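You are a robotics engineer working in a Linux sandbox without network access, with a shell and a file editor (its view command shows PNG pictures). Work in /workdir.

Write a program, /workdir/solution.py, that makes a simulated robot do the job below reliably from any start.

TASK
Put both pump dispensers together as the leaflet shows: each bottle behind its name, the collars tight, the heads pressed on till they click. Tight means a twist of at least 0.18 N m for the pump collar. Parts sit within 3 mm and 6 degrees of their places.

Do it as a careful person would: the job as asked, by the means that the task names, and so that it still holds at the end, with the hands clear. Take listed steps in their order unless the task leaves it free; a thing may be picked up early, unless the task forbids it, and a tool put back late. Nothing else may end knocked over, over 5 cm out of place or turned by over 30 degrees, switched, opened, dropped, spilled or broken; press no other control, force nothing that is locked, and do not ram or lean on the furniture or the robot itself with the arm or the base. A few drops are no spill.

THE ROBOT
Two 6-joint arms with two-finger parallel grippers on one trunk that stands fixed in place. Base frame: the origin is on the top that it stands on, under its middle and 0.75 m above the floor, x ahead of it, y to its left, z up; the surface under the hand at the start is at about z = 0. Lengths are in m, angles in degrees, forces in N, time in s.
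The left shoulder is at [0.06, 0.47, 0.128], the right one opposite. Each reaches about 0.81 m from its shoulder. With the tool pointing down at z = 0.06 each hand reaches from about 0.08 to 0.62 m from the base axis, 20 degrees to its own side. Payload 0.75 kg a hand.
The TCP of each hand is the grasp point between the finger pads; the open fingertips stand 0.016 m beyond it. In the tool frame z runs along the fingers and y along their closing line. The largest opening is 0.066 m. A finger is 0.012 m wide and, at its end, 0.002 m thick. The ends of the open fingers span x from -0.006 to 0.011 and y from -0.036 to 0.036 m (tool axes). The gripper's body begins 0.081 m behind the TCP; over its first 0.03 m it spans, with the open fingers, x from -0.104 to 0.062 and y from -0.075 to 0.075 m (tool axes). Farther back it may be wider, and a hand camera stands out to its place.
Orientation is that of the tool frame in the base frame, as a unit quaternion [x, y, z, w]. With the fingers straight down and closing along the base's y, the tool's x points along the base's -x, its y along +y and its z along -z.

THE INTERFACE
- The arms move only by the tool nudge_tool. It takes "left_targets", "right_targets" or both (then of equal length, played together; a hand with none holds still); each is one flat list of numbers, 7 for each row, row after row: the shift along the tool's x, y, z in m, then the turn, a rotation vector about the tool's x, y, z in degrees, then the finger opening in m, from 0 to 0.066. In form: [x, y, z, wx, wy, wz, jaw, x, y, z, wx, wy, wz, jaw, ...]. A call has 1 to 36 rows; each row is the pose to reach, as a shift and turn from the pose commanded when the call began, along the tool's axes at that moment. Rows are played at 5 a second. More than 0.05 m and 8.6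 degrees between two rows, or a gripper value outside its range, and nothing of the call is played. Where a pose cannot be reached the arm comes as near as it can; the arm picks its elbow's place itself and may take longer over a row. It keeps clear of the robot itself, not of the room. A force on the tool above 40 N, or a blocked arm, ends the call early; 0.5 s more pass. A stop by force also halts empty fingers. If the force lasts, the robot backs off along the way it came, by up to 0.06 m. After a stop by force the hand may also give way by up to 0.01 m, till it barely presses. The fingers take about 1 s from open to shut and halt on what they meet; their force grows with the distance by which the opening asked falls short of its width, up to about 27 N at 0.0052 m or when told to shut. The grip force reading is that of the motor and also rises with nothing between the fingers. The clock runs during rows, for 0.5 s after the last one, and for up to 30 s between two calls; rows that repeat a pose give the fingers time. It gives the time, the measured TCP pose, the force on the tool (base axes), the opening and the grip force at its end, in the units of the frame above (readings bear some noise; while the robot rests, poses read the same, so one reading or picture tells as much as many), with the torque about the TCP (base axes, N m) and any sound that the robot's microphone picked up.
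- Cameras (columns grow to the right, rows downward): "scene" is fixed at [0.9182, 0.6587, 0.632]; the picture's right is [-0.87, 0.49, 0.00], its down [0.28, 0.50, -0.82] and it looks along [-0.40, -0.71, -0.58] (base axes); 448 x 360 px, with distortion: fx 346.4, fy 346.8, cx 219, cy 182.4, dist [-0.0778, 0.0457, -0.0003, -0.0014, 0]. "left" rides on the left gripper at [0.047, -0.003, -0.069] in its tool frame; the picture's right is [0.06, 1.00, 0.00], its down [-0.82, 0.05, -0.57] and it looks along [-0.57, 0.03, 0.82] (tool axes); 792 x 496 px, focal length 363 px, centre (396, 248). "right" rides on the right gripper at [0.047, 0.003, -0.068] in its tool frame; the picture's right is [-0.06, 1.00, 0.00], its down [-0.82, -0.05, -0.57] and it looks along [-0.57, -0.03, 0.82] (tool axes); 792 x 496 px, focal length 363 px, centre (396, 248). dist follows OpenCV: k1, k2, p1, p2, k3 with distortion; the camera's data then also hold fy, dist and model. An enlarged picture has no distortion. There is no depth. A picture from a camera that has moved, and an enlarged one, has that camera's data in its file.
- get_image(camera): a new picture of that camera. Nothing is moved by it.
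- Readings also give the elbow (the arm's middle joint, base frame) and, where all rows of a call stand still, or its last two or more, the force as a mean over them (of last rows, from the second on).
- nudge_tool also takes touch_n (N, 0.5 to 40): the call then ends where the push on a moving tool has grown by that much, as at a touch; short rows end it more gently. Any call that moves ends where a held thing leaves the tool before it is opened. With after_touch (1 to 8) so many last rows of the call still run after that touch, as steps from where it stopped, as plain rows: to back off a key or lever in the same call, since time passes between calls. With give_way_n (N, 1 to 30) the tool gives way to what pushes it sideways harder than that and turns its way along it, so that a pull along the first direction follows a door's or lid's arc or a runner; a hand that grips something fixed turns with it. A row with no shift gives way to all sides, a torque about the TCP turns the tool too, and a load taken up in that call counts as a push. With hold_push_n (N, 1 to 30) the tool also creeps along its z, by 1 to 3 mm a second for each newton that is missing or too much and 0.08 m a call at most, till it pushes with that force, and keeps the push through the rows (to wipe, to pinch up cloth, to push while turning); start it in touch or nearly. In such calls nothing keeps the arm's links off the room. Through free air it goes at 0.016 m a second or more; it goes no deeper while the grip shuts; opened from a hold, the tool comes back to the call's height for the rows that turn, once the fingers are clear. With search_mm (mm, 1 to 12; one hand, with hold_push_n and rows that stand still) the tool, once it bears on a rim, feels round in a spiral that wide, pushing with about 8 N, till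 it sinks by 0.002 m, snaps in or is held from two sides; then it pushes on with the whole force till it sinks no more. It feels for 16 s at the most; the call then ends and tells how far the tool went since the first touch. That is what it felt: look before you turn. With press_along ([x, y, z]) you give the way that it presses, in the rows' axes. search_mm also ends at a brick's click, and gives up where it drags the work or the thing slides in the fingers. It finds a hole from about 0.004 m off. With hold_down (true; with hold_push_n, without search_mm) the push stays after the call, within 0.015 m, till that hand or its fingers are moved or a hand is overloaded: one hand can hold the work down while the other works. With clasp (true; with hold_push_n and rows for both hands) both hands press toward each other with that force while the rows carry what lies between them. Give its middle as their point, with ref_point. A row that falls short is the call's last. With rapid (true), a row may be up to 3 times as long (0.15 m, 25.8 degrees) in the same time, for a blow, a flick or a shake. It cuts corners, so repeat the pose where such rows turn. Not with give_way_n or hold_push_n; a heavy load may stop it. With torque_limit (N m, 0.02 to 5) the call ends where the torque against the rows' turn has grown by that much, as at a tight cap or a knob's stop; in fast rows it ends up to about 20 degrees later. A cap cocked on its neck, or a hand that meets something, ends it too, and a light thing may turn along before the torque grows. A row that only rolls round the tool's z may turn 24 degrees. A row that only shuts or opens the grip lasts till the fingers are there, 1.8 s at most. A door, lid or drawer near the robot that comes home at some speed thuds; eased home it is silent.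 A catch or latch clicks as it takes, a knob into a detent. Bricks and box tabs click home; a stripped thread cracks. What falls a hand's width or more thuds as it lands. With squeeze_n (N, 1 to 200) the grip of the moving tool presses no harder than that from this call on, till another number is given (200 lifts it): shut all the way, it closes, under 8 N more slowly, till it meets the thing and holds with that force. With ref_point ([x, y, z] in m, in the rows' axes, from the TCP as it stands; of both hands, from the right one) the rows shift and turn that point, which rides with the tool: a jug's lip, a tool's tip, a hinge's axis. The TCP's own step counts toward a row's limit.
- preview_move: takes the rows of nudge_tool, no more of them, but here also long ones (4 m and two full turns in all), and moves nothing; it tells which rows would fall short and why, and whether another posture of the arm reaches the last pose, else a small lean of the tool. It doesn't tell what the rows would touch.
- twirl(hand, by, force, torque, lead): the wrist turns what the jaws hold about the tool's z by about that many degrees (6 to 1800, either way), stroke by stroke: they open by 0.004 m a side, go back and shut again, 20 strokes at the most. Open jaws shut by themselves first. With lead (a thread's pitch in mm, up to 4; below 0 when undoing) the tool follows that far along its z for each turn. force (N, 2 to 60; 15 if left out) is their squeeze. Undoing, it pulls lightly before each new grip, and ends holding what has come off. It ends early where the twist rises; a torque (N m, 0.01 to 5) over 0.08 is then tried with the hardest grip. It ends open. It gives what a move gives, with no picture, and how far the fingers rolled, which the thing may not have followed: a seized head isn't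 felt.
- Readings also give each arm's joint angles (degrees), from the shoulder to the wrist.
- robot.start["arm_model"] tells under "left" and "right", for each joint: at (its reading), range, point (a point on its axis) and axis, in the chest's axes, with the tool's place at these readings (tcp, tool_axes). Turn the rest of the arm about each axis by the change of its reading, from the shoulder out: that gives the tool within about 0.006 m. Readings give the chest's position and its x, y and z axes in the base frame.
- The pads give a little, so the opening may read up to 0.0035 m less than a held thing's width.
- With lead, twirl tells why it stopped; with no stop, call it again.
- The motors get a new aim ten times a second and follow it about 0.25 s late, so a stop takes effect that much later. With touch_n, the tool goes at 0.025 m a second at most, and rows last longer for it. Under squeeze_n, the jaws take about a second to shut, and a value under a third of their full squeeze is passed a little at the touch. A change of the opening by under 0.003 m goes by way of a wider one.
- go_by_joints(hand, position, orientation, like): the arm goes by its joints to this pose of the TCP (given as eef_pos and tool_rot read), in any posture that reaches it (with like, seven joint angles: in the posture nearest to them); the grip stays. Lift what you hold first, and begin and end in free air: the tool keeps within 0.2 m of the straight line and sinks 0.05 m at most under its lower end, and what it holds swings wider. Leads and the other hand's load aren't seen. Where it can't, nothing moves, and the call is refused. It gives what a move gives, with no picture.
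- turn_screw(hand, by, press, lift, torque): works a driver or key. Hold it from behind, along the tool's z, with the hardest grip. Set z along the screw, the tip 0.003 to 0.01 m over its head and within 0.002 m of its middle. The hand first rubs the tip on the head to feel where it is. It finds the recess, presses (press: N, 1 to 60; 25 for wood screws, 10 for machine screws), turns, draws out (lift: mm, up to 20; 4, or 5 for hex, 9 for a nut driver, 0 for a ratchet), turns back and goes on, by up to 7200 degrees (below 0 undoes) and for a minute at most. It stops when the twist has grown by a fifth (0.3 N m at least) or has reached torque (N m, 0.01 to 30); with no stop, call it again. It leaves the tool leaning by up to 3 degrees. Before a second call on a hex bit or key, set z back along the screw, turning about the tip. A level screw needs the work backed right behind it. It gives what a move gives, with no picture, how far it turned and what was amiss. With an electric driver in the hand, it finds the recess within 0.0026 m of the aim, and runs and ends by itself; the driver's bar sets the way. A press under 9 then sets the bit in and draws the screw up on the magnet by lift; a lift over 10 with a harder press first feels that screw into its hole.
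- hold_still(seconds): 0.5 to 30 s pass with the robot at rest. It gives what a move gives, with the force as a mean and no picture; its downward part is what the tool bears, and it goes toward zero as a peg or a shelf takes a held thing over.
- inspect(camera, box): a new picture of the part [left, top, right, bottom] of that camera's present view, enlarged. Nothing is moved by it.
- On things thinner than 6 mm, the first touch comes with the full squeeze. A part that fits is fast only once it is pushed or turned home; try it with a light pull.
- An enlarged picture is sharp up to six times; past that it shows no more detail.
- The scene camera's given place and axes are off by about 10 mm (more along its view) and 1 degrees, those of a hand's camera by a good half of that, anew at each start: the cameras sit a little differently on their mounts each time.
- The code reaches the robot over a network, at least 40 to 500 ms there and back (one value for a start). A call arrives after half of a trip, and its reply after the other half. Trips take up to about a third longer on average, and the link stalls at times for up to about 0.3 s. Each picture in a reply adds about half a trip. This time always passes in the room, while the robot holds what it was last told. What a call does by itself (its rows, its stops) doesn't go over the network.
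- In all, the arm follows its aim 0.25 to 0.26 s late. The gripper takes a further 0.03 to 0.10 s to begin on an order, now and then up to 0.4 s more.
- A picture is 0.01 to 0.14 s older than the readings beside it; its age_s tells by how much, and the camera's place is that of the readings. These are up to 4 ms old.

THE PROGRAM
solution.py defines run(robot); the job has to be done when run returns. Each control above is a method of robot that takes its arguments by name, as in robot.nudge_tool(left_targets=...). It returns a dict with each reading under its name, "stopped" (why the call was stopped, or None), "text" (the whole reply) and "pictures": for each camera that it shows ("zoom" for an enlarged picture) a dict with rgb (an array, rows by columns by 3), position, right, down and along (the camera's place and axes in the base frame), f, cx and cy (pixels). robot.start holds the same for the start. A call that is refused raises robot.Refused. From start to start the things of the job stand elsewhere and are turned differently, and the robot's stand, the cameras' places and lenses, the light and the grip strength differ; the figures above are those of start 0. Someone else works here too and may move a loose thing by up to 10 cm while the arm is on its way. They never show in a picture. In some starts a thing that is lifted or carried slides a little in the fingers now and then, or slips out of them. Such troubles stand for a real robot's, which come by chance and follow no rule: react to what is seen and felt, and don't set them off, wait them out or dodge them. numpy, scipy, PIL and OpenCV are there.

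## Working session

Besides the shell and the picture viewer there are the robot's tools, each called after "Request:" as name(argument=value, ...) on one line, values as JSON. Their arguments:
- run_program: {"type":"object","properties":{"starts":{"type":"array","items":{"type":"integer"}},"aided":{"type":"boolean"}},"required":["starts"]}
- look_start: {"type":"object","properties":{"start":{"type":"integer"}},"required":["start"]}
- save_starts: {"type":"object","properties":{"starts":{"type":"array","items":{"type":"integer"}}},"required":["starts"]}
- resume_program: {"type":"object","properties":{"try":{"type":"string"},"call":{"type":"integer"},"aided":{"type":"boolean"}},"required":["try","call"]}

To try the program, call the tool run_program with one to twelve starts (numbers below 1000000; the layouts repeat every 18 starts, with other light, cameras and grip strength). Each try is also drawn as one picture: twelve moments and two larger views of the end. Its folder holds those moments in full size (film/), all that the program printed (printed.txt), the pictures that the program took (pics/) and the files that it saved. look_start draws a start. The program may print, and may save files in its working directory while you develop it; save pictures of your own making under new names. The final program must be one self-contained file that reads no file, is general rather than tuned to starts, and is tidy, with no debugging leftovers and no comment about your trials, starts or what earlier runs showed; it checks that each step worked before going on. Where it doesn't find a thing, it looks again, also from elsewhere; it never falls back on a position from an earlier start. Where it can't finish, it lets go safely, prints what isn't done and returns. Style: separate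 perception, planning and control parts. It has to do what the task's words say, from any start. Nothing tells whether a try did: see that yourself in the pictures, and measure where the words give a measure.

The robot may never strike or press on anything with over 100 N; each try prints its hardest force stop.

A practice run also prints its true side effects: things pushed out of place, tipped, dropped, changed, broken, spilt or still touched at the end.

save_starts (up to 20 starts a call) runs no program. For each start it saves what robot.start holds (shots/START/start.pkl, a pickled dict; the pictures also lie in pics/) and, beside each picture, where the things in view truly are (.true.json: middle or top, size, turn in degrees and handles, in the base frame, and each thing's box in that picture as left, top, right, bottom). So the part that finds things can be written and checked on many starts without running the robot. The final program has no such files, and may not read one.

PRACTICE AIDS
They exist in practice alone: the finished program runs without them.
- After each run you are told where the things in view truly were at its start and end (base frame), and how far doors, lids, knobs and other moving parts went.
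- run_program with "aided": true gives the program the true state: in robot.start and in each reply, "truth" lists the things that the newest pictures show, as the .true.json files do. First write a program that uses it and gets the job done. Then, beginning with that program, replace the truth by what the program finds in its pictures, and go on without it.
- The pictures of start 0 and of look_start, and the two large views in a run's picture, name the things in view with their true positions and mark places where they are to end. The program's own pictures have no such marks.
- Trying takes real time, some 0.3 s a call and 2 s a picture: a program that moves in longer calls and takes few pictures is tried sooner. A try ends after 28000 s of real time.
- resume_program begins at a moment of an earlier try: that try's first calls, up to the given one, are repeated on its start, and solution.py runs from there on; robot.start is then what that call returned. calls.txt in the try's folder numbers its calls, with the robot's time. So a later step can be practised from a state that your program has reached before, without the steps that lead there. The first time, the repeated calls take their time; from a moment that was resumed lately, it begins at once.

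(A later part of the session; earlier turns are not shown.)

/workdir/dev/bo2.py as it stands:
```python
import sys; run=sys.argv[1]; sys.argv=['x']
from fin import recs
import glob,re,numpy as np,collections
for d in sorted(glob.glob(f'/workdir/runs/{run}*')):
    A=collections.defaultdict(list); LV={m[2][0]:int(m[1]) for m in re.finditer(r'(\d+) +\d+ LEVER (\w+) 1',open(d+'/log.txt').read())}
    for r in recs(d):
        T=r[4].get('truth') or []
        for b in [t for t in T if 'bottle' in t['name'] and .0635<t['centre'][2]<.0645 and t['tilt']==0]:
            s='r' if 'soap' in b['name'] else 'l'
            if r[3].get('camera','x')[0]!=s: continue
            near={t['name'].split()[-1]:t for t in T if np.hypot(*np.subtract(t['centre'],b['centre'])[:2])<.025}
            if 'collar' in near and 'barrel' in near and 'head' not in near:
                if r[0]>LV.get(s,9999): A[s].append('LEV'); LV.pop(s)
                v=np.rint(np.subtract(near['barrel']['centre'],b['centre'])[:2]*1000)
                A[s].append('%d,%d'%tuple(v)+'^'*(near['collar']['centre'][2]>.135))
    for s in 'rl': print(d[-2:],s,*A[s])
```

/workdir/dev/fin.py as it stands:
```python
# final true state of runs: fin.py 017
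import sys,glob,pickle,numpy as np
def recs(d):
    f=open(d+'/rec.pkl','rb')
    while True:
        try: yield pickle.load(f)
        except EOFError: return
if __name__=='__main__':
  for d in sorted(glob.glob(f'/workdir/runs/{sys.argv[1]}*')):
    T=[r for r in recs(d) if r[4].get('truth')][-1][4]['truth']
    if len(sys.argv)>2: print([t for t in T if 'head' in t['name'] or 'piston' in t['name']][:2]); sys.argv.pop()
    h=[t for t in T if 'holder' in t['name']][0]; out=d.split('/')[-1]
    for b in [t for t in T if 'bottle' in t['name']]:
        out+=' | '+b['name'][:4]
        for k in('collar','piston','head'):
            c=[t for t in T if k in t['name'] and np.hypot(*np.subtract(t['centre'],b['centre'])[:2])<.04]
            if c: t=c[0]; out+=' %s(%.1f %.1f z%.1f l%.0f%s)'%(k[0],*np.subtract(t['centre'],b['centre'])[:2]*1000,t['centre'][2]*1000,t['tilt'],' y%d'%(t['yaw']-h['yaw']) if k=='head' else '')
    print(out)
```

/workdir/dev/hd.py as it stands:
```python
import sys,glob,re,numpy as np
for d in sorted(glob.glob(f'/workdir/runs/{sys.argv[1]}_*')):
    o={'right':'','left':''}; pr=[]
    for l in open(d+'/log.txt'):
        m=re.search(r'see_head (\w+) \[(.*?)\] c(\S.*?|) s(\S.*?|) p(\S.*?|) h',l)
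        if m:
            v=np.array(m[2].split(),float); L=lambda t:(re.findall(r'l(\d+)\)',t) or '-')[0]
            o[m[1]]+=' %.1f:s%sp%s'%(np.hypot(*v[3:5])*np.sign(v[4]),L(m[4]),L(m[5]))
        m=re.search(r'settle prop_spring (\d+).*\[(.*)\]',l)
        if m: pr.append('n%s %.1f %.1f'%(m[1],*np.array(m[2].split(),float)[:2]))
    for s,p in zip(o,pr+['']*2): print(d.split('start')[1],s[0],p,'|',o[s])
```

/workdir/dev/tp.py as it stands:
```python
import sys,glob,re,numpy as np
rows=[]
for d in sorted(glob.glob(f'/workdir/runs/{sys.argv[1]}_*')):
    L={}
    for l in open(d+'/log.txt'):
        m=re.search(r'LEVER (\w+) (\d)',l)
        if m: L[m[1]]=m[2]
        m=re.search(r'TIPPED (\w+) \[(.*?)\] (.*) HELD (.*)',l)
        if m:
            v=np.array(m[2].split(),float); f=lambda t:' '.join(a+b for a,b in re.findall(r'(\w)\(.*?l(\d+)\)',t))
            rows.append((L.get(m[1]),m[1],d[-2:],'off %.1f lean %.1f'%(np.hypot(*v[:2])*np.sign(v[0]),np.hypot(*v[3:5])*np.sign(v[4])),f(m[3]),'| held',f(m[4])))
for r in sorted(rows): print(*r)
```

```bash
cd /workdir/dev && for d in /workdir/runs/027*; do grep -B3 "TROUBLE" $d/log.txt | grep -v "torque" | grep -B3 TROUBLE | sed "s/^/${d: -2} /" | cut -c1-175; done | head -70
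```

```text
78  309   449 see_held held spring [444.8 41.7 z152.3 y90.6 l0.7] sc 0.62 n 160 TRUE(438 41 z151..176 y-212 l1) at [ 2.89 -0.01 14.35] gap 13.4 
78  309   449 locate see_holder holder (448.7 -3.4 -1.1 y1.1 l0.6) sc 0.64 n 435 TRUE(441 -5 z0..38 y1 l0) 
78  309   449 match_fitted guide barrel [447.6 41.4 z21.2 y1.1 l1.3] sc 0.76 n 155 TRUE(441 40 z22..129 y-208 l0) 
78  309   449 TROUBLE the left arm does not reach that far
81  549  1119 settle turn_collar 0  [-0.88 -0.64 -1.5   0.1  -0.11  0.18]
81  553  1136 LEVER left 1
81  555  1141 match_fitted done piston [449.5 45.2 z110.5 y-12.2 l2.0] sc 0.61 n 106 TRUE(447 47 z116..161 y-207 l3) 
81  555  1141 TROUBLE the piston does not show between the fingers
82  711  1220 see_held held head [483.2 42.0 z151.9 y-3.4 l3.4] sc 0.78 n 129 TRUE(497 41 z149..175 y-4 l4) at [ 3.25 -0.09 14.52] gap 23.8 0.6s
82  711  1220 locate see_holder holder (480.3 -5.1 -0.1 y-0.6 l0.3) sc 0.55 n 416 TRUE(479 -6 z0..38 y-1 l0) 
82  711  1220 match_fitted guide collar [481.6 39.9 z104.4 y-0.6 l1.5] sc 0.60 n 156 TRUE(480 40 z105..133 y-215 l0) 
82  711  1220 TROUBLE the left arm does not reach that far
83  572  1058 settle turn_collar 2  [-0.41  0.5  -0.27 -0.1  -0.1  -0.05]
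83  576  1072 LEVER left 1
83  578  1078 match_fitted done piston [439.7 49.5 z110.8 y2.0 l3.1] sc 0.57 n 106 TRUE(435 48 z116..161 y-194 l2) 0.6s
83  578  1078 TROUBLE the piston does not show between the fingers
84  737  1419 see_held held head [461.1 -52.0 z151.7 y10.3 l2.3] sc 0.80 n 155 TRUE(473 -50 z151..175 y11 l2) at [ 4.38  0.15 14.29] gap 23.4 0.6s
84  737  1419 locate see_holder holder (452.9 -6.5 -0.5 y9.5 l0.3) sc 0.50 n 437 TRUE(448 -8 z0..38 y9 l0) 
84  737  1419 match_fitted guide collar [460.2 -51.4 z104.5 y9.5 l1.2] sc 0.57 n 137 TRUE(457 -53 z105..133 y-160 l0) 
84  737  1419 TROUBLE the right arm does not reach that far
84 --
84  739  1424 match_fitted done head [441.5 39.6 z152.8 y7.5 l2.0] sc 0.77 n 228 TRUE(458 41 z150..174 y8 l2) 1.4s
84  739  1424 match_fitted guide collar [440.1 38.6 z105.4 y9.6 l0.5] sc 0.62 n 109 TRUE(440 38 z105..133 y-204 l0) 
84  743  1432 settle take_fitted 3 FAILED [  0.74   2.87 -24.66   2.21   1.95  -0.29]
84  745  1434 TROUBLE the head is not in the fingers
84  747  1438    >> ['stopped in row 5 (right hand): the force on the tool passed its limit at 40 N (the readings are from after the stop); the commanded pose is now the measu
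84  748  1439 TROUBLE a move was stopped (stopped in row 5 (right hand): the force on the tool passed its limit at 40 N (the readings are from after the stop); the commanded p
86  270   432 see_held held spring [438.6 -46.9 z151.3 y20.6 l0.5] sc 0.72 n 165 TRUE(431 -46 z151..176 y-159 l1) at [ 2.9  -0.02 13.86] gap 13.3 
86  270   432 locate see_holder holder (440.3 -2.5 -0.8 y-0.2 l0.1) sc 0.67 n 464 TRUE(433 -2 z0..38 y-1 l0) 
86  270   432 match_fitted guide barrel [440.6 -47.5 z22.0 y-0.2 l1.6] sc 0.76 n 177 TRUE(432 -48 z22..129 y-151 l0) 
86  270   432 TROUBLE the right arm does not reach that far
86 --
86  711  1285 see_held held head [607.3 -107.6 z151.2 y0.2 l1.2] sc 0.81 n 134 TRUE(615 -107 z152..175 y0 l1) at [ 2.9  -0.11 14.54] gap 23.3 0.6s
86  711  1285 locate see_holder holder (608.0 -59.2 -0.1 y0.7 l0.9) sc 0.51 n 264 TRUE(601 -60 z0..38 y0 l0) 
86  711  1285 match_fitted guide collar [607.8 -107.3 z104.4 y0.7 l0.5] sc 0.72 n 114 TRUE(601 -106 z105..133 y-162 l0) 
86  711  1285 TROUBLE the right arm does not reach that far
87  290   408 see_held held spring [431.7 38.3 z153.7 y8.6 l0.4] sc 0.58 n 158 TRUE(430 38 z153..178 y-205 l1) at [ 2.5   0.11 11.91] gap 13.3 
87  290   408 locate see_holder holder (433.0 -4.1 0.1 y0.4 l0.2) sc 0.61 n 444 TRUE(431 -4 z0..38 y0 l0) 
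87  290   408 match_fitted guide barrel [431.7 41.8 z22.6 y0.3 l1.3] sc 0.72 n 181 TRUE(431 41 z22..129 y-188 l0) 
87  290   408 TROUBLE the left arm does not reach that far
87 --
87  749  1217 see_held held head [604.7 -91.4 z151.8 y0.9 l2.0] sc 0.77 n 132 TRUE(610 -91 z152..176 y1 l2) at [ 2.44 -0.06 13.8 ] gap 23.3 0.7s
87  749  1217 locate see_holder holder (605.0 -42.7 -1.2 y1.8 l0.5) sc 0.56 n 250 TRUE(594 -43 z0..38 y2 l0) 
87  749  1217 match_fitted guide collar [605.1 -89.7 z104.4 y1.8 l0.5] sc 0.63 n 117 TRUE(595 -89 z105..133 y-160 l0) 
87  749  1217 TROUBLE the right arm does not reach that far
88  283   402 see_held held spring [438.8 42.2 z151.4 y72.2 l1.4] sc 0.64 n 162 TRUE(445 41 z150..175 y-213 l1) at [ 3.39 -0.12 13.99] gap 13.8 
88  283   402 locate see_holder holder (442.5 -3.5 -0.1 y2.9 l0.3) sc 0.62 n 453 TRUE(449 -4 z0..38 y2 l0) 
88  283   402 match_fitted guide barrel [438.9 42.9 z22.3 y2.9 l1.2] sc 0.78 n 177 TRUE(446 42 z22..129 y-210 l0) 
88  283   402 TROUBLE the left arm does not reach that far
88 --
88  289   413 locate see_holder holder (442.2 -3.7 1.2 y3.0 l0.3) sc 0.61 n 487 TRUE(449 -4 z0..38 y2 l0) 
88  289   413 match_fitted guide barrel [438.3 43.3 z22.9 y3.0 l1.7] sc 0.67 n 158 TRUE(446 42 z22..129 y-210 l0) 
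88  301   426 settle centre 12 FAILED [ 3.57 -7.46  3.54 -0.85 -0.   10.06]
88  301   426 TROUBLE the left arm does not reach that far
89  948  1517 see_held held head [505.0 37.6 z151.7 y1.3 l3.1] sc 0.80 n 130 TRUE(523 38 z151..176 y0 l3) at [ 3.49  0.02 12.77] gap 23.4 
89  948  1517 locate see_holder holder (506.5 -10.4 -0.1 y1.6 l0.1) sc 0.59 n 464 TRUE(509 -10 z0..38 y1 l0) 
89  948  1517 match_fitted guide collar [505.2 35.3 z104.6 y1.6 l1.4] sc 0.67 n 161 TRUE(508 36 z105..133 y-220 l0) 
89  948  1517 TROUBLE the left arm does not reach that far
```

```bash
cd /workdir/dev && for d in /workdir/runs/027*; do grep "   lever" $d/log.txt | sed "s/^/${d: -2} /; s/z[0-9]*\.\.[0-9]* y-\?[0-9]* //g" | cut -c1-175; done | head -50
```

```text
78  456   707    lever 0 gap 9.8 F [-3.1 -4.5  0.2] bo(441 -51 l0) ba(441 -51 l0) co(441 -51 l0) pi(441 -51 l3) ho(441 -5 l0)
78  460   712    lever 26.799999999999997 gap 26.9 F [-0.8 -0.6 -2.2] bo(442 -50 l0) ba(443 -51 l0) co(442 -50 l0) pi(443 -50 l2) ho(441 -5 l0)
78  584   969    lever 0 gap 9.8 F [-4.5  4.9  0.2] bo(440 41 l0) ba(440 42 l0) co(440 41 l0) pi(439 41 l5) ho(441 -5 l0)
78  588   974    lever 26.799999999999997 gap 26.6 F [ 3.6 -3.   0.6] bo(440 41 l0) ba(441 41 l0) co(440 41 l0) pi(440 41 l3) ho(441 -5 l0)
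79  406   689    lever 0 gap 9.9 F [-1.5 -1.5 -0.5] bo(443 -55 l0) ba(443 -54 l0) co(443 -55 l0) pi(442 -54 l1) ho(448 -10 l0)
79  410   695    lever 26.9 gap 27.0 F [1.3 2.9 0.6] bo(443 -55 l0) ba(443 -56 l0) co(443 -55 l0) pi(442 -55 l2) ho(448 -10 l0)
79  504   919    lever 0 gap 9.9 F [ 3.7 -4.2  0.5] bo(454 36 l0) ba(455 36 l0) co(455 36 l0) pi(455 37 l3) ho(448 -10 l0)
79  508   925    lever 26.9 gap 27.0 F [ 5.5 -8.8  2.5] bo(455 36 l0) ba(456 37 l0) co(455 36 l0) pi(455 37 l2) ho(448 -10 l0)
80  430   669    lever 0 gap 9.9 F [-0.5 -1.6  0.1] bo(442 -56 l0) ba(441 -55 l0) co(442 -56 l0) pi(442 -55 l3) ho(449 -10 l0)
80  434   674    lever 26.9 gap 26.9 F [3.2 4.4 1. ] bo(442 -55 l0) ba(442 -55 l0) co(442 -55 l0) pi(443 -55 l3) ho(449 -10 l0)
80  535   886    lever 0 gap 9.8 F [ 5.4 -5.7  1. ] bo(456 35 l0) ba(456 35 l0) co(456 35 l0) pi(457 35 l1) ho(449 -10 l0)
80  539   891    lever 26.9 gap 27.0 F [-5.1  6.6 -3.7] bo(456 35 l0) ba(457 35 l0) co(456 35 l0) pi(457 34 l3) ho(449 -10 l0)
81  439   856    lever 0 gap 9.9 F [5.2 7.3 2.2] bo(427 -43 l0) ba(426 -43 l0) co(427 -43 l0) pi(427 -43 l1) ho(437 2 l0)
81  443   863    lever 26.9 gap 27.0 F [1.8 3.1 0.4] bo(428 -42 l0) ba(428 -42 l0) co(428 -42 l0) pi(428 -42 l0) ho(437 2 l0)
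81  574  1186    lever 0 gap 10.2 F [ 0.4 -0.5  0.7] bo(447 47 l0) ba(447 47 l0) co(447 47 l0) pi(447 47 l3) ho(437 2 l0)
81  578  1194    lever 26.9 gap 27.0 F [-4.9  5.4 -2.7] bo(447 47 l0) ba(446 47 l0) co(447 47 l0) pi(447 46 l3) ho(437 2 l0)
82  415   644    lever 0 gap 10.1 F [-1.1 -1.5  0.5] bo(443 -54 l0) ba(443 -54 l0) co(443 -54 l0) pi(443 -55 l1) ho(445 -9 l0)
82  419   650    lever 27.1 gap 27.0 F [4.2 5.4 2. ] bo(444 -54 l0) ba(444 -55 l0) co(444 -54 l0) pi(444 -54 l0) ho(445 -9 l0)
82  534   908    lever 0 gap 10.1 F [ 1.7 -1.1  0.2] bo(447 37 l0) ba(447 38 l0) co(447 37 l0) pi(447 38 l1) ho(445 -9 l0)
82  538   913    lever 26.700000000000003 gap 26.8 F [ 0.2  0.6 -0.2] bo(447 38 l0) ba(447 38 l0) co(447 38 l0) pi(447 37 l1) ho(445 -9 l0)
83  464   811    lever 0 gap 10.1 F [1.8 3.6 1.3] bo(438 -43 l0) ba(438 -43 l0) co(438 -43 l0) pi(437 -42 l3) ho(436 3 l0)
83  468   817    lever 27.1 gap 26.9 F [3.4 3.1 2.4] bo(438 -43 l0) ba(439 -42 l0) co(438 -43 l0) pi(438 -42 l3) ho(436 3 l0)
83  597  1122    lever 0 gap 10.1 F [ 4.4 -6.6  1.5] bo(435 49 l0) ba(434 49 l0) co(435 48 l0) pi(435 47 l3) ho(436 3 l0)
83  601  1128    lever 27.1 gap 27.1 F [ 7.  -9.5  2.5] bo(435 50 l0) ba(435 50 l0) co(435 50 l0) pi(435 50 l3) ho(436 3 l0)
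84  478   860    lever 0 gap 9.9 F [-5.1 -8.   0.1] bo(437 -50 l0) ba(437 -50 l0) co(437 -50 l0) pi(437 -49 l0) ho(437 -4 l0)
84  482   866    lever 26.9 gap 27.0 F [-3.2 -2.6 -2.6] bo(437 -50 l0) ba(438 -49 l0) co(437 -50 l0) pi(438 -49 l1) ho(437 -4 l0)
84  589  1124    lever 0 gap 9.8 F [ 3.8 -4.4 -0.1] bo(437 42 l0) ba(437 42 l0) co(437 42 l0) pi(436 42 l1) ho(437 -4 l0)
84  593  1130    lever 26.799999999999997 gap 26.9 F [-2.4  2.3 -0.9] bo(437 42 l0) ba(438 41 l0) co(437 42 l0) pi(437 41 l2) ho(437 -4 l0)
85  459   706    lever 0 gap 10.0 F [-2.6 -2.2  0.1] bo(449 -50 l0) ba(449 -51 l0) co(449 -50 l0) pi(450 -51 l1) ho(448 -4 l0)
85  463   712    lever 27.0 gap 27.0 F [-0.6 -0.3 -1. ] bo(449 -50 l0) ba(449 -51 l0) co(449 -50 l0) pi(449 -51 l1) ho(448 -4 l0)
85  590   982    lever 0 gap 10.0 F [ 6.5 -8.4  1.6] bo(447 42 l0) ba(447 43 l0) co(447 42 l0) pi(447 43 l1) ho(448 -4 l0)
85  594   988    lever 27.0 gap 27.0 F [ 3.9 -5.1  2.2] bo(447 43 l0) ba(446 43 l0) co(447 43 l0) pi(447 43 l2) ho(448 -4 l0)
86  437   714    lever 0 gap 10.0 F [-2.1 -3.3  0.5] bo(432 -48 l0) ba(433 -48 l0) co(432 -48 l0) pi(432 -48 l3) ho(433 -2 l0)
86  441   719    lever 27.0 gap 27.0 F [ 1.6  2.4 -0.4] bo(432 -48 l0) ba(433 -47 l0) co(432 -48 l0) pi(432 -47 l3) ho(433 -2 l0)
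86  545   956    lever 0 gap 10.0 F [ 7.1 -9.6  3.7] bo(433 44 l0) ba(434 44 l0) co(434 44 l0) pi(435 44 l1) ho(433 -2 l0)
86  549   962    lever 26.6 gap 26.6 F [-1.6 -0.2 -2. ] bo(433 43 l0) ba(435 43 l0) co(433 43 l0) pi(434 43 l1) ho(433 -2 l0)
87  424   624    lever 0 gap 10.0 F [0.9 0.8 0.2] bo(431 -50 l0) ba(431 -50 l0) co(431 -50 l0) pi(431 -51 l3) ho(431 -4 l0)
87  428   629    lever 27.0 gap 27.0 F [6.4 8.6 3.8] bo(431 -50 l0) ba(431 -50 l0) co(431 -50 l0) pi(431 -51 l2) ho(431 -4 l0)
87  538   864    lever 0 gap 10.0 F [ 6.6 -8.1  2.9] bo(431 42 l0) ba(432 43 l0) co(431 42 l0) pi(432 42 l2) ho(431 -4 l0)
87  542   869    lever 27.0 gap 27.0 F [-1.8  1.8 -1.3] bo(431 42 l0) ba(432 41 l0) co(431 42 l0) pi(432 41 l2) ho(431 -4 l0)
88  425   633    lever 0 gap 10.0 F [3.2 3.6 1.2] bo(451 -50 l0) ba(451 -51 l0) co(451 -50 l0) pi(452 -51 l1) ho(449 -4 l0)
88  429   638    lever 26.700000000000003 gap 26.7 F [5.5 5.  2. ] bo(451 -50 l0) ba(450 -51 l0) co(451 -50 l0) pi(451 -51 l1) ho(449 -4 l0)
88  546   890    lever 0 gap 10.0 F [-1.8  2.3  0.1] bo(447 42 l0) ba(447 42 l0) co(447 42 l0) pi(447 41 l1) ho(449 -4 l0)
88  550   895    lever 27.0 gap 27.0 F [ 4.2 -5.8  1.8] bo(447 42 l0) ba(447 42 l0) co(447 42 l0) pi(447 42 l2) ho(449 -4 l0)
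89  455   685    lever 0 gap 10.1 F [2.5 3.2 0.9] bo(447 -50 l0) ba(448 -50 l0) co(447 -50 l0) pi(448 -49 l1) ho(446 -5 l0)
89  459   690    lever 26.799999999999997 gap 26.9 F [2.1 4.1 1.4] bo(447 -50 l0) ba(446 -51 l0) co(447 -50 l0) pi(446 -50 l2) ho(446 -5 l0)
89  569   904    lever 0 gap 9.8 F [ 2.2 -3.4  0.4] bo(444 41 l0) ba(444 41 l0) co(444 41 l0) pi(444 41 l2) ho(446 -5 l0)
89  573   910    lever 26.799999999999997 gap 26.9 F [-4.6  5.8 -3. ] bo(444 42 l0) ba(444 42 l0) co(444 42 l0) pi(444 43 l2) ho(446 -5 l0)
```

```bash
cd /workdir/dev && python3 tp.py 023; python3 bo2.py 023 | grep LEV; grep -n "def lever_barrel" -A16 /workdir/runs/023_start69/solution.py; grep -n "lever_barrel" -B4 -A2 /workdir/runs/023_start69/solution.py | sed -n 1,12p;  grep -h "   lever" /workdir/runs/023_start{66,67,68,70}/log.txt | sed "s/z[0-9]*\.\.[0-9]* y-\?[0-9]* //g" | cut -c1-170
```

```text
0 left 66 off 2.8 lean 6.0 c0 p6 h6 | held c1 p9 h9
0 left 67 off 2.7 lean 5.7 c0 p7 h6 | held c0 p10 h9
0 left 72 off -0.4 lean 4.1 c0 s4 p0 h5 | held c1 s4 p5 h9
0 left 74 off -2.2 lean 3.1 c0 p4 h3 | held c1 p5 h9
0 left 76 off 0.8 lean 4.3 c0 p1 h5 | held c2 p6 h9
0 left 77 off 2.8 lean 5.6 c0 p5 h6 | held c1 p8 h9
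0 right 70 off 3.3 lean 7.0 c0 p7 h7 | held c0 p9 h9
0 right 71 off 2.8 lean 7.4 c0 p6 h8 | held c0 p7 h9
0 right 73 off -2.0 lean 2.2 c0 p3 h2 | held c0 p7 h9
0 right 75 off 3.0 lean 6.3 c0 p7 h6 | held c0 p9 h8
1 left 70 off -1.4 lean 3.5 c0 p3 h4 | held c1 p5 h9
1 left 73 off -1.5 lean 2.8 c0 p3 h3 | held c1 p5 h9
1 left 75 off -1.3 lean 3.4 c0 p3 h4 | held c1 p5 h9
1 right 66 off 2.7 lean 6.0 c0 p6 h6 | held c1 p9 h9
1 right 72 off 3.2 lean 7.4 c0 s4 p7 h7 | held c0 s4 p8 h9
1 right 74 off 3.6 lean 7.8 c0 p8 h8 | held c1 p9 h9
1 right 76 off -1.8 lean 1.2 c0 p2 h1 | held c1 p6 h9
1 right 77 off 3.8 lean 6.9 c0 p7 h7 | held c0 p9 h9
66 r 0,0^ 0,0^ 0,0^ -1,1 -1,1 0,1 -1,0 -1,1 0,0 0,0 -1,0 LEV 0,1 0,1 -1,0 -1,0 -1,0 0,1 0,1 0,1 0,1
67 r 0,1^ 0,1^ 0,1^ 0,0 0,0 0,0 0,-1 0,-1 1,0 0,-1 0,0 0,-1 0,-1 0,0 LEV 1,-1 1,-1 0,-1 0,-1 0,-1 0,-1 0,-1 1,-1 0,-1 0,0 0,0 0,0
68 l 0,0^ 0,0^ 0,0^ 0,1 0,1 1,1 1,1 1,0 1,1 LEV 1,1 1,1 0,1 1,0 1,0 1,1 1,0 1,0 1,0
69 r 0,0^ 0,0^ 0,0^ 0,1 0,1 0,1 0,1 0,1 0,1 0,1 0,1 0,1 LEV 0,1 0,1 1,1 1,1 1,1 1,1 1,1 1,1 1,1 1,1 1,1 1,1 1,1 1,1 1,1
70 l 1,0^ 1,0^ 1,0^ 1,0 1,0 1,0 1,0 1,0 1,0 1,0 LEV 1,0 1,0 1,0 1,0 1,0 1,-1 1,0 1,0 1,0 1,0 1,0 1,0 1,0 1,-1 1,-1
71 l 1,-1^ 1,-1^ 1,-1^ 1,-1 1,-1 1,-1 1,0 1,0 1,0 LEV 1,0 1,0 1,0 1,0 1,0 1,0 1,-1 1,-1 1,-1
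72 r 1,0^ 1,0^ 1,0^ -1,-2 -1,-2 0,-1 0,-1 0,-1 0,-1 0,-1 LEV 1,-1 1,-1 0,-1 1,-1 0,-1 0,-1 0,-1 0,-1 0,-2 0,-2 0,-2
73 l 1,0^ 1,0^ 1,0^ 1,0 1,0 1,0 1,0 1,0 1,0 LEV 1,0 1,0 2,0 1,0 1,0 1,0 1,0 1,0 1,0
74 r -1,0^ -1,0^ -1,0^ -1,-1 -1,-1 -1,0 -1,0 0,0 -1,0 -1,-1 -1,0 LEV -1,0 -1,0 0,0 0,-1 -1,0 0,-1 -1,0 0,0 0,0 0,0
75 l 1,0^ 1,0^ 1,0^ 1,0 1,0 1,0 1,1 1,0 2,0 LEV 1,0 1,0 2,0 1,1 2,1 1,0 1,1 1,1 1,1 1,1 1,1 1,1
76 r 1,-2^ 1,-2^ 1,-2^ 1,-1 1,-1 0,-2 1,-2 1,-2 0,-1 LEV 1,-1 1,-1 0,0 0,0 1,-1 1,-1 1,-1 1,-1 1,-1 1,-1 1,-1
77 r 1,1^ 1,1^ 1,1^ -1,0 -1,0 -1,0 -1,0 -1,0 -1,0 LEV 0,0 0,0 -1,0 0,0 -1,0 0,0 -1,0 -1,0 0,0 0,0 0,0 0,0
1670:    def lever_barrel(self, stroke):
1671-        """Does the same under the loose collar: one finger tips the stem away from the spout, over the hole's rim."""
1672-        arm, gap, spout = self.arm, self.arm.jaw, self.bench.seat(HEAD).R[:, 0]
1673-        axes = max(stroke, key=lambda axes: abs(axes[:, 1] @ spout))
1674-        tip, before = self.bench.seat(PISTON) @ (UP * (PISTON.height - 6)), arm.pose.R
1675-        arm.go(pinching(tip, before), pinching(tip, axes), pinching(tip - 12 * spout, axes), speed=15)
1676-        arm.settle(pinching(tip - 12 * spout, axes), **ROUGHLY)
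1677-        for jaw in (12, gap):
1678-            arm.set_jaw(jaw)
1679-        arm.go(pinching(tip, axes), pinching(tip, stroke[0]), speed=15, rest=0)
1680-
1681-    def prop_spring(self, twist):
1682-        """Sets the spring's foot against the bore on the spout's side, so that it cannot lean that way later."""
1683-        seat = self.bench.seat(SPRING)
1684-        goal = self.leaning_back(twist, SPRING.release, 2, seat.p + UP * SPRING.release).shifted(1.3 * seat.R[:, 0])
1685-        self.arm.settle(goal, self.bench.held.p, across=0.5, rise=1.5, tries=4)
1686-
1666-        arm.go(seated.raised(3), goal.raised(3), speed=3)
1667-        arm.settle(goal.raised(3), across=0.8, rise=1.5, angle=1.5, tries=4)
1668-        arm.go(goal, speed=2)
1669-
1670:    def lever_barrel(self, stroke):
1671-        """Does the same under the loose collar: one finger tips the stem away from the spout, over the hole's rim."""
1672-        arm, gap, spout = self.arm, self.arm.jaw, self.bench.seat(HEAD).R[:, 0]
--
1760-            self.tight = stops >= 2 and bench.rise(COLLAR, pose) < 3
1761-            if self.tight:
1762-                return arm.go(arm.model.eased(arm.pose.raised(35)), speed=15, rest=2)
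1763-            if not levered and bench.rise(COLLAR, pose) < 5:
 451   703    lever 12 F [2.3 1.5 0.8] bo(436 -53 l3) ba(434 -52 l3) co(433 -52 l3) pi(431 -52 l4) ho(441 -7 l0)
 453   705    lever 56 F [1.9 2.  1.1] bo(438 -53 l0) ba(438 -52 l0) co(438 -53 l0) pi(439 -52 l3) ho(441 -7 l0)
 467   743    lever 12 F [10.   7.7  3.1] bo(454 -50 l4) ba(453 -50 l4) co(450 -50 l4) pi(448 -50 l10) ho(451 -4 l0)
 469   745    lever 56 F [-0.6  0.5 -1. ] bo(457 -49 l0) ba(458 -50 l0) co(457 -49 l0) pi(458 -50 l2) ho(451 -4 l0)
 552   897    lever 12 F [-1.   1.  -0.7] bo(436 45 l2) ba(436 46 l2) co(434 45 l2) pi(432 45 l11) ho(435 -1 l0)
 554   898    lever 56 F [-3.4  3.9 -2. ] bo(437 45 l0) ba(438 46 l0) co(437 45 l0) pi(436 45 l8) ho(435 -1 l0)
 548   888    lever 12 F [ 6.1 -6.   2.7] bo(445 35 l0) ba(446 35 l0) co(445 35 l0) pi(445 34 l3) ho(445 -11 l0)
 550   890    lever 56 F [ 0.1 -0.1 -1.2] bo(445 35 l0) ba(446 35 l0) co(445 35 l0) pi(446 35 l3) ho(445 -11 l0)
```

```bash
cd /workdir/dev && cat x_base.py x_a.py; grep -v "settle\|locate\|match_fitted\|see_held\|push\|see_head" /workdir/runs/026_start74/log.txt | cut -c1-190 | head -70
```

```text
def begin(robot,side='right'):
    global job,H,O,A,B
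    job=resumed(robot); H=job.hands[side]; O=job.hands['left' if side=='right' else 'right']; A,B=H.arm,H.bench
    for h in job.hands.values(): h.bench.lost=set()
def M(tag):
    T={}
    for cam in('scene',):
        REC.get_image(camera=cam); T.update({(t['name'],round(t['centre'][1],2)):t for t in REC.truth})
        p=B.seat(HEAD).p; near={t['name'].split()[1]:t for t in T.values() if 'board' not in t['name'] and ' ' in t['name'] and np.hypot(*(np.array(t['centre'][:2])*1000-p[:2]))<35}
        if 'spring' in near: break
    c=np.array(near['collar']['centre'])
    log('M',tag,' '.join('%s(%d %d z%d..%d l%d)'%(k[0],*np.rint((near[k]['centre']-c*(k!='collar'))[:2]*1000),*np.rint(np.array(near[k]['foot_top_z'])*1000),near[k]['tilt']) for k in('collar','spring','piston','head') if k in near),'F',A.force)
def watch(): O.look_at(B.seat(COLLAR)@(UP*COLLAR.height),distance=330)
def lean(height,deg,push,rest=2,pivot=0,**k): A.go(H.leaning_back(0,height,deg,B.seat(PISTON).p+UP*pivot),speed=3,force=-push*UP,rest=rest,**k)
def main(robot):
    begin(robot); M('before')
    H.press_on(); M('pressed')
    for k,deg in enumerate((3,-3,3,-3,3,0)):
        if k: H.take_fitted_head()
        B.see_seat(3); h=B.rise(HEAD,A.pose@B.held); foot=B.seat(PISTON).p
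        A.go(*[H.leaning_back(t,h-1,deg,foot) for t in np.r_[0:45:5,45:-45:-5,-45:1:5]],force=-3*UP); M('turned %d'%deg)
        lean(h,deg/2,1)
        H.rock(((1,deg/2,0,0),)); M('set'); H.withdraw(); REC.hold_still(seconds=3); M('free')
 623  1021 M before c(460 -58 z105..133 l0) p(0 0 z116..161 l2) h(16 4 z158..180 l0) F [-0.9 -0.3  3.1]
 625  1024    >> ['heard: snap'] None
 627  1025 M pressed c(460 -57 z105..133 l0) p(-1 -1 z116..161 l2) h(16 3 z152..174 l0) F [ -8.5 -10.3  -3.7]
 631  1035 M turned 3 c(460 -58 z105..133 l0) p(-1 0 z117..161 l2) h(13 3 z151..176 l3) F [7.3 9.7 4.4]
 636  1039 M set c(460 -58 z105..133 l0) p(-1 0 z117..161 l1) h(14 3 z152..175 l1) F [8.4 9.8 3.4]
 640  1046 M free c(460 -58 z105..133 l0) p(1 -1 z116..162 l8) h(20 2 z147..175 l6) F [ -8.8 -10.7  -4.5]
 651  1067 M turned -3 c(460 -58 z105..133 l0) p(0 0 z116..161 l4) h(17 4 z149..174 l3) F [8.9 9.8 4.4]
 656  1070 M set c(460 -58 z105..133 l0) p(0 0 z116..161 l3) h(17 4 z151..174 l1) F [7.6 8.2 3.9]
 660  1078 M free c(460 -58 z105..133 l0) p(0 0 z116..161 l4) h(17 4 z150..175 l2) F [-9.3 -8.8 -4.2]
 671  1097 M turned 3 c(460 -58 z105..133 l0) p(-2 -1 z116..161 l2) h(13 2 z151..176 l3) F [8.2 9.  5.1]
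 681  1107 M set c(460 -58 z105..133 l0) p(-1 0 z117..161 l0) h(14 4 z152..175 l2) F [-0.5 -0.1 -0.3]
 685  1114 M free c(460 -58 z105..133 l0) p(0 0 z116..161 l3) h(17 3 z150..175 l2) F [-8.  -8.9 -4.6]
 694  1131 M turned -3 c(460 -57 z105..133 l0) p(1 0 z116..161 l4) h(18 4 z150..174 l3) F [8.6 9.3 5.6]
 699  1134 M set c(460 -57 z105..133 l0) p(0 0 z116..161 l3) h(17 4 z151..174 l2) F [10.1 10.1  2.1]
 703  1142 M free c(460 -57 z105..133 l0) p(2 0 z116..161 l7) h(20 4 z147..175 l6) F [-10.7  -9.6  -5.2]
 712  1159 M turned 3 c(460 -58 z105..133 l0) p(-1 0 z117..161 l2) h(13 3 z152..176 l3) F [6.  7.6 3. ]
 719  1166 M set c(460 -57 z105..133 l0) p(-1 0 z117..161 l1) h(15 4 z152..175 l1) F [-7.2 -9.   1.2]
 723  1173 M free c(460 -58 z105..133 l0) p(1 0 z116..161 l4) h(18 3 z149..175 l4) F [-3.8 -3.5 -4. ]
 734  1192 M turned 0 c(460 -58 z105..133 l0) p(-1 0 z116..161 l1) h(15 4 z151..174 l0) F [4.7 4.7 1.4]
 745  1203 M set c(460 -58 z105..133 l0) p(-1 1 z117..161 l1) h(15 4 z152..175 l0) F [-0.2 -1.3  0.2]
 749  1210 M free c(460 -58 z105..133 l0) p(0 0 z116..161 l2) h(16 4 z151..174 l1) F [-8.4 -9.1 -5.2]
 749  1210 cpu 24.874781713
```

```bash
cd /workdir/dev && python3 hd.py 023 | grep "p[5-9]" | cut -c1-200; python3 hd.py 022 | grep "p[5-9]" | cut -c1-200; grep "see_head" /workdir/runs/027_start83/log.txt | grep left | cut -c1-170 | tail -6;  grep "see_head" /workdir/runs/027_start89/log.txt | cut -c1-170 | head -6; grep "see_head right" /workdir/runs/027_start80/log.txt | cut -c1-170 | head -3; sed -n 76,126p src/a_geometry.py | grep -A3 "def swung\|def turned\|def stepped"
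```

```text
66 r n3 0.1 -0.1 |  4.3:s-p6 3.4:s-p5 5.0:s-p6 5.3:s-p6 6.6:s-p6 5.3:s-p6 5.3:s-p6 6.5:s-p7 5.4:s-p5 5.7:s-p6 5.6:s-p7 5.7:s-p6
66 l n3 -0.3 -0.3 |  2.7:s-p3 3.6:s-p5 -1.4:s-p2 -1.3:s-p1 -1.1:s-p1 -1.0:s-p1 -0.7:s-p1 -0.4:s-p1 0.0:s-p1 0.4:s-p1 0.3:s-p1 0.4:s-p1
67 l n4 0.3 -0.7 |  5.0:s-p7 5.9:s-p8 6.2:s-p8 5.9:s-p8 4.0:s-p6 6.2:s-p8 5.8:s-p8 -1.5:s-p4
74 r n4 0.3 -0.3 |  6.1:s3p8 7.1:s3p8 5.9:s3p8 6.8:s4p8 8.1:s3p9 6.3:s3p8 5.2:s3p8 7.0:s1p9 5.9:s0p6 0.7:s1p1
77 r n4 -0.3 -0.9 |  5.0:s-p7 5.9:s-p7 5.7:s-p7 4.3:s-p7 6.6:s-p7 6.2:s-p7 5.0:s-p7 5.4:s-p7 5.7:s-p7 4.8:s-p7 5.0:s-p7 4.8:s-p7
55 r n4 -0.3 -0.1 |  7.0:s-p8 0.3:s-p1
56 r n1 0.4 -0.1 |  7.4:s-p7 6.9:s-p7 6.4:s-p7 6.5:s-p8 5.9:s-p7 7.1:s-p8 6.9:s-p7 6.7:s-p9 6.2:s-p7 5.6:s-p7 7.7:s-p9 7.7:s-p7
59 r n4 0.6 0.5 |  6.9:s-p7 5.9:s-p7 5.4:s-p7 4.9:s-p7 6.0:s-p7 5.9:s-p7 5.9:s-p7 6.1:s-p7 5.2:s-p6 6.1:s-p7 6.5:s-p7 5.5:s-p8
60 l n1 -0.1 -0.4 |  4.4:s-p8 0.7:s-p3
63 l n1 0.2 0.1 |  6.2:s3p8 6.3:s3p8 2.5:s3p4
64 r n3 -0.2 0.1 |  3.5:s-p4 3.5:s-p4 5.0:s-p5 4.8:s-p5 5.5:s-p5 4.0:s-p5 4.5:s-p5 3.7:s-p6
65 r n4 -0.4 0.9 |  5.7:s3p6 5.5:s3p5 5.3:s3p6 6.5:s3p5 6.3:s3p5 4.9:s3p5 5.2:s3p5 6.2:s3p6 6.6:s3p5 5.7:s3p5 5.0:s3p6 6.4:s3p6
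 823  1574 see_head left [ 2.92 -0.98  0.01 -1.77  1.    1.06] c(499 0 z105..133 y-211 l0) s p(499 0 z116..161 y-191 l5) h(517 0 z151..175 y1 l2) 2.4s
 850  1625 see_head left [ 3.94 -0.36  0.06 -0.15  5.94 -0.36] c(498 -1 z105..133 y-212 l0) s p(500 0 z116..162 y-191 l8) h(519 0 z148..176 y1 l6) 2.2s
 874  1672 see_head left [3.57 0.13 0.09 1.26 7.15 4.07] c(499 -1 z105..133 y-211 l0) s p(500 0 z116..162 y-186 l8) h(519 1 z146..176 y6 l8) 1.4s
 895  1713 see_head left [ 3.75 -0.31  0.05  1.76  5.03 10.16] c(499 0 z105..133 y-211 l0) s p(500 0 z116..162 y-180 l8) h(519 2 z148..176 y12 l6) 2.4s
 917  1759 see_head left [ 3.19 -0.93  0.01 -1.92  1.46  2.59] c(499 0 z105..133 y-211 l0) s p(499 0 z116..161 y-189 l5) h(517 0 z149..175 y2 l3) 2.1s
 942  1808 see_head left [ 2.7  -0.93  0.   -0.98 -0.07  1.91] c(498 0 z105..133 y-211 l0) s p(499 0 z116..161 y-189 l5) h(516 0 z151..175 y2 l2) 2.1s
 712  1139 see_head right [-2.52  0.36  0.01 -1.51 -2.21 -0.32] c(510 -56 z105..133 y-169 l0) s p(509 -55 z116..161 y-169 l4) h(524 -54 z151..176 y1 l3) 2.5s
 732  1168 see_head left [-0.38  2.29  0.02 -3.42 -1.6   2.03] c(508 35 z105..133 y-220 l0) s p(508 37 z116..161 y-205 l3) h(523 39 z151..176 y2 l3) 1.9s
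 748  1193 see_head right [-3.18 -0.69  0.01 -1.09 -1.58 -0.07] c(511 -56 z105..133 y-168 l0) s p(510 -56 z116..161 y-168 l3) h(524 -54 z151..175 y1 l2) 2.4s
 768  1222 see_head left [-0.62  2.35  0.02 -2.95 -1.52  2.33] c(507 37 z105..133 y-220 l0) s p(507 38 z116..161 y-205 l3) h(523 40 z151..175 y2 l3) 2.0s
 783  1246 see_head right [-3.2  -0.76  0.   -0.2  -1.67 -0.11] c(511 -56 z105..133 y-168 l0) s p(509 -56 z116..161 y-168 l3) h(524 -54 z152..175 y1 l2) 1.5s
 801  1271 see_head left [-0.49  1.96  0.02 -3.05 -1.4  -0.66] c(508 37 z105..133 y-220 l0) s p(507 38 z116..161 y-206 l3) h(523 39 z151..175 y1 l3) 2.2s
 675  1146 see_head right [ 2.39  0.07  0.04 -0.72  5.01 -1.67] c(480 -52 z105..133 y-160 l0) s p(482 -52 z116..162 y-154 l6) h(500 -52 z148..175 y0 l5) 1.8s
 714  1209 see_head right [ 2.81  1.04  0.07 -0.98  6.58  0.33] c(480 -52 z105..133 y-160 l0) s p(481 -51 z116..162 y-152 l6) h(499 -50 z147..175 y2 l7) 2.4s
 737  1250 see_head right [ 3.3   1.19  0.06  0.01  5.86 -0.01] c(480 -51 z105..133 y-159 l0) s p(481 -51 z116..162 y-153 l6) h(499 -50 z147..175 y1 l6) 2.4s
    def turned(self, angle):
        return Pose(self.p, about_z(angle) @ self.R)

    def swung(self, rotvec, pivot):
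        """Turned by a rotation vector about a point."""
        return Pose(pivot, turn(rotvec)) @ self.shifted(-pivot)

    def stepped(self, step):
        """Shifted by step[:3] and turned about its own origin by the rotation vector step[3:]."""
        return Pose(self.p + step[:3], turn(step[3:]) @ self.R)
```

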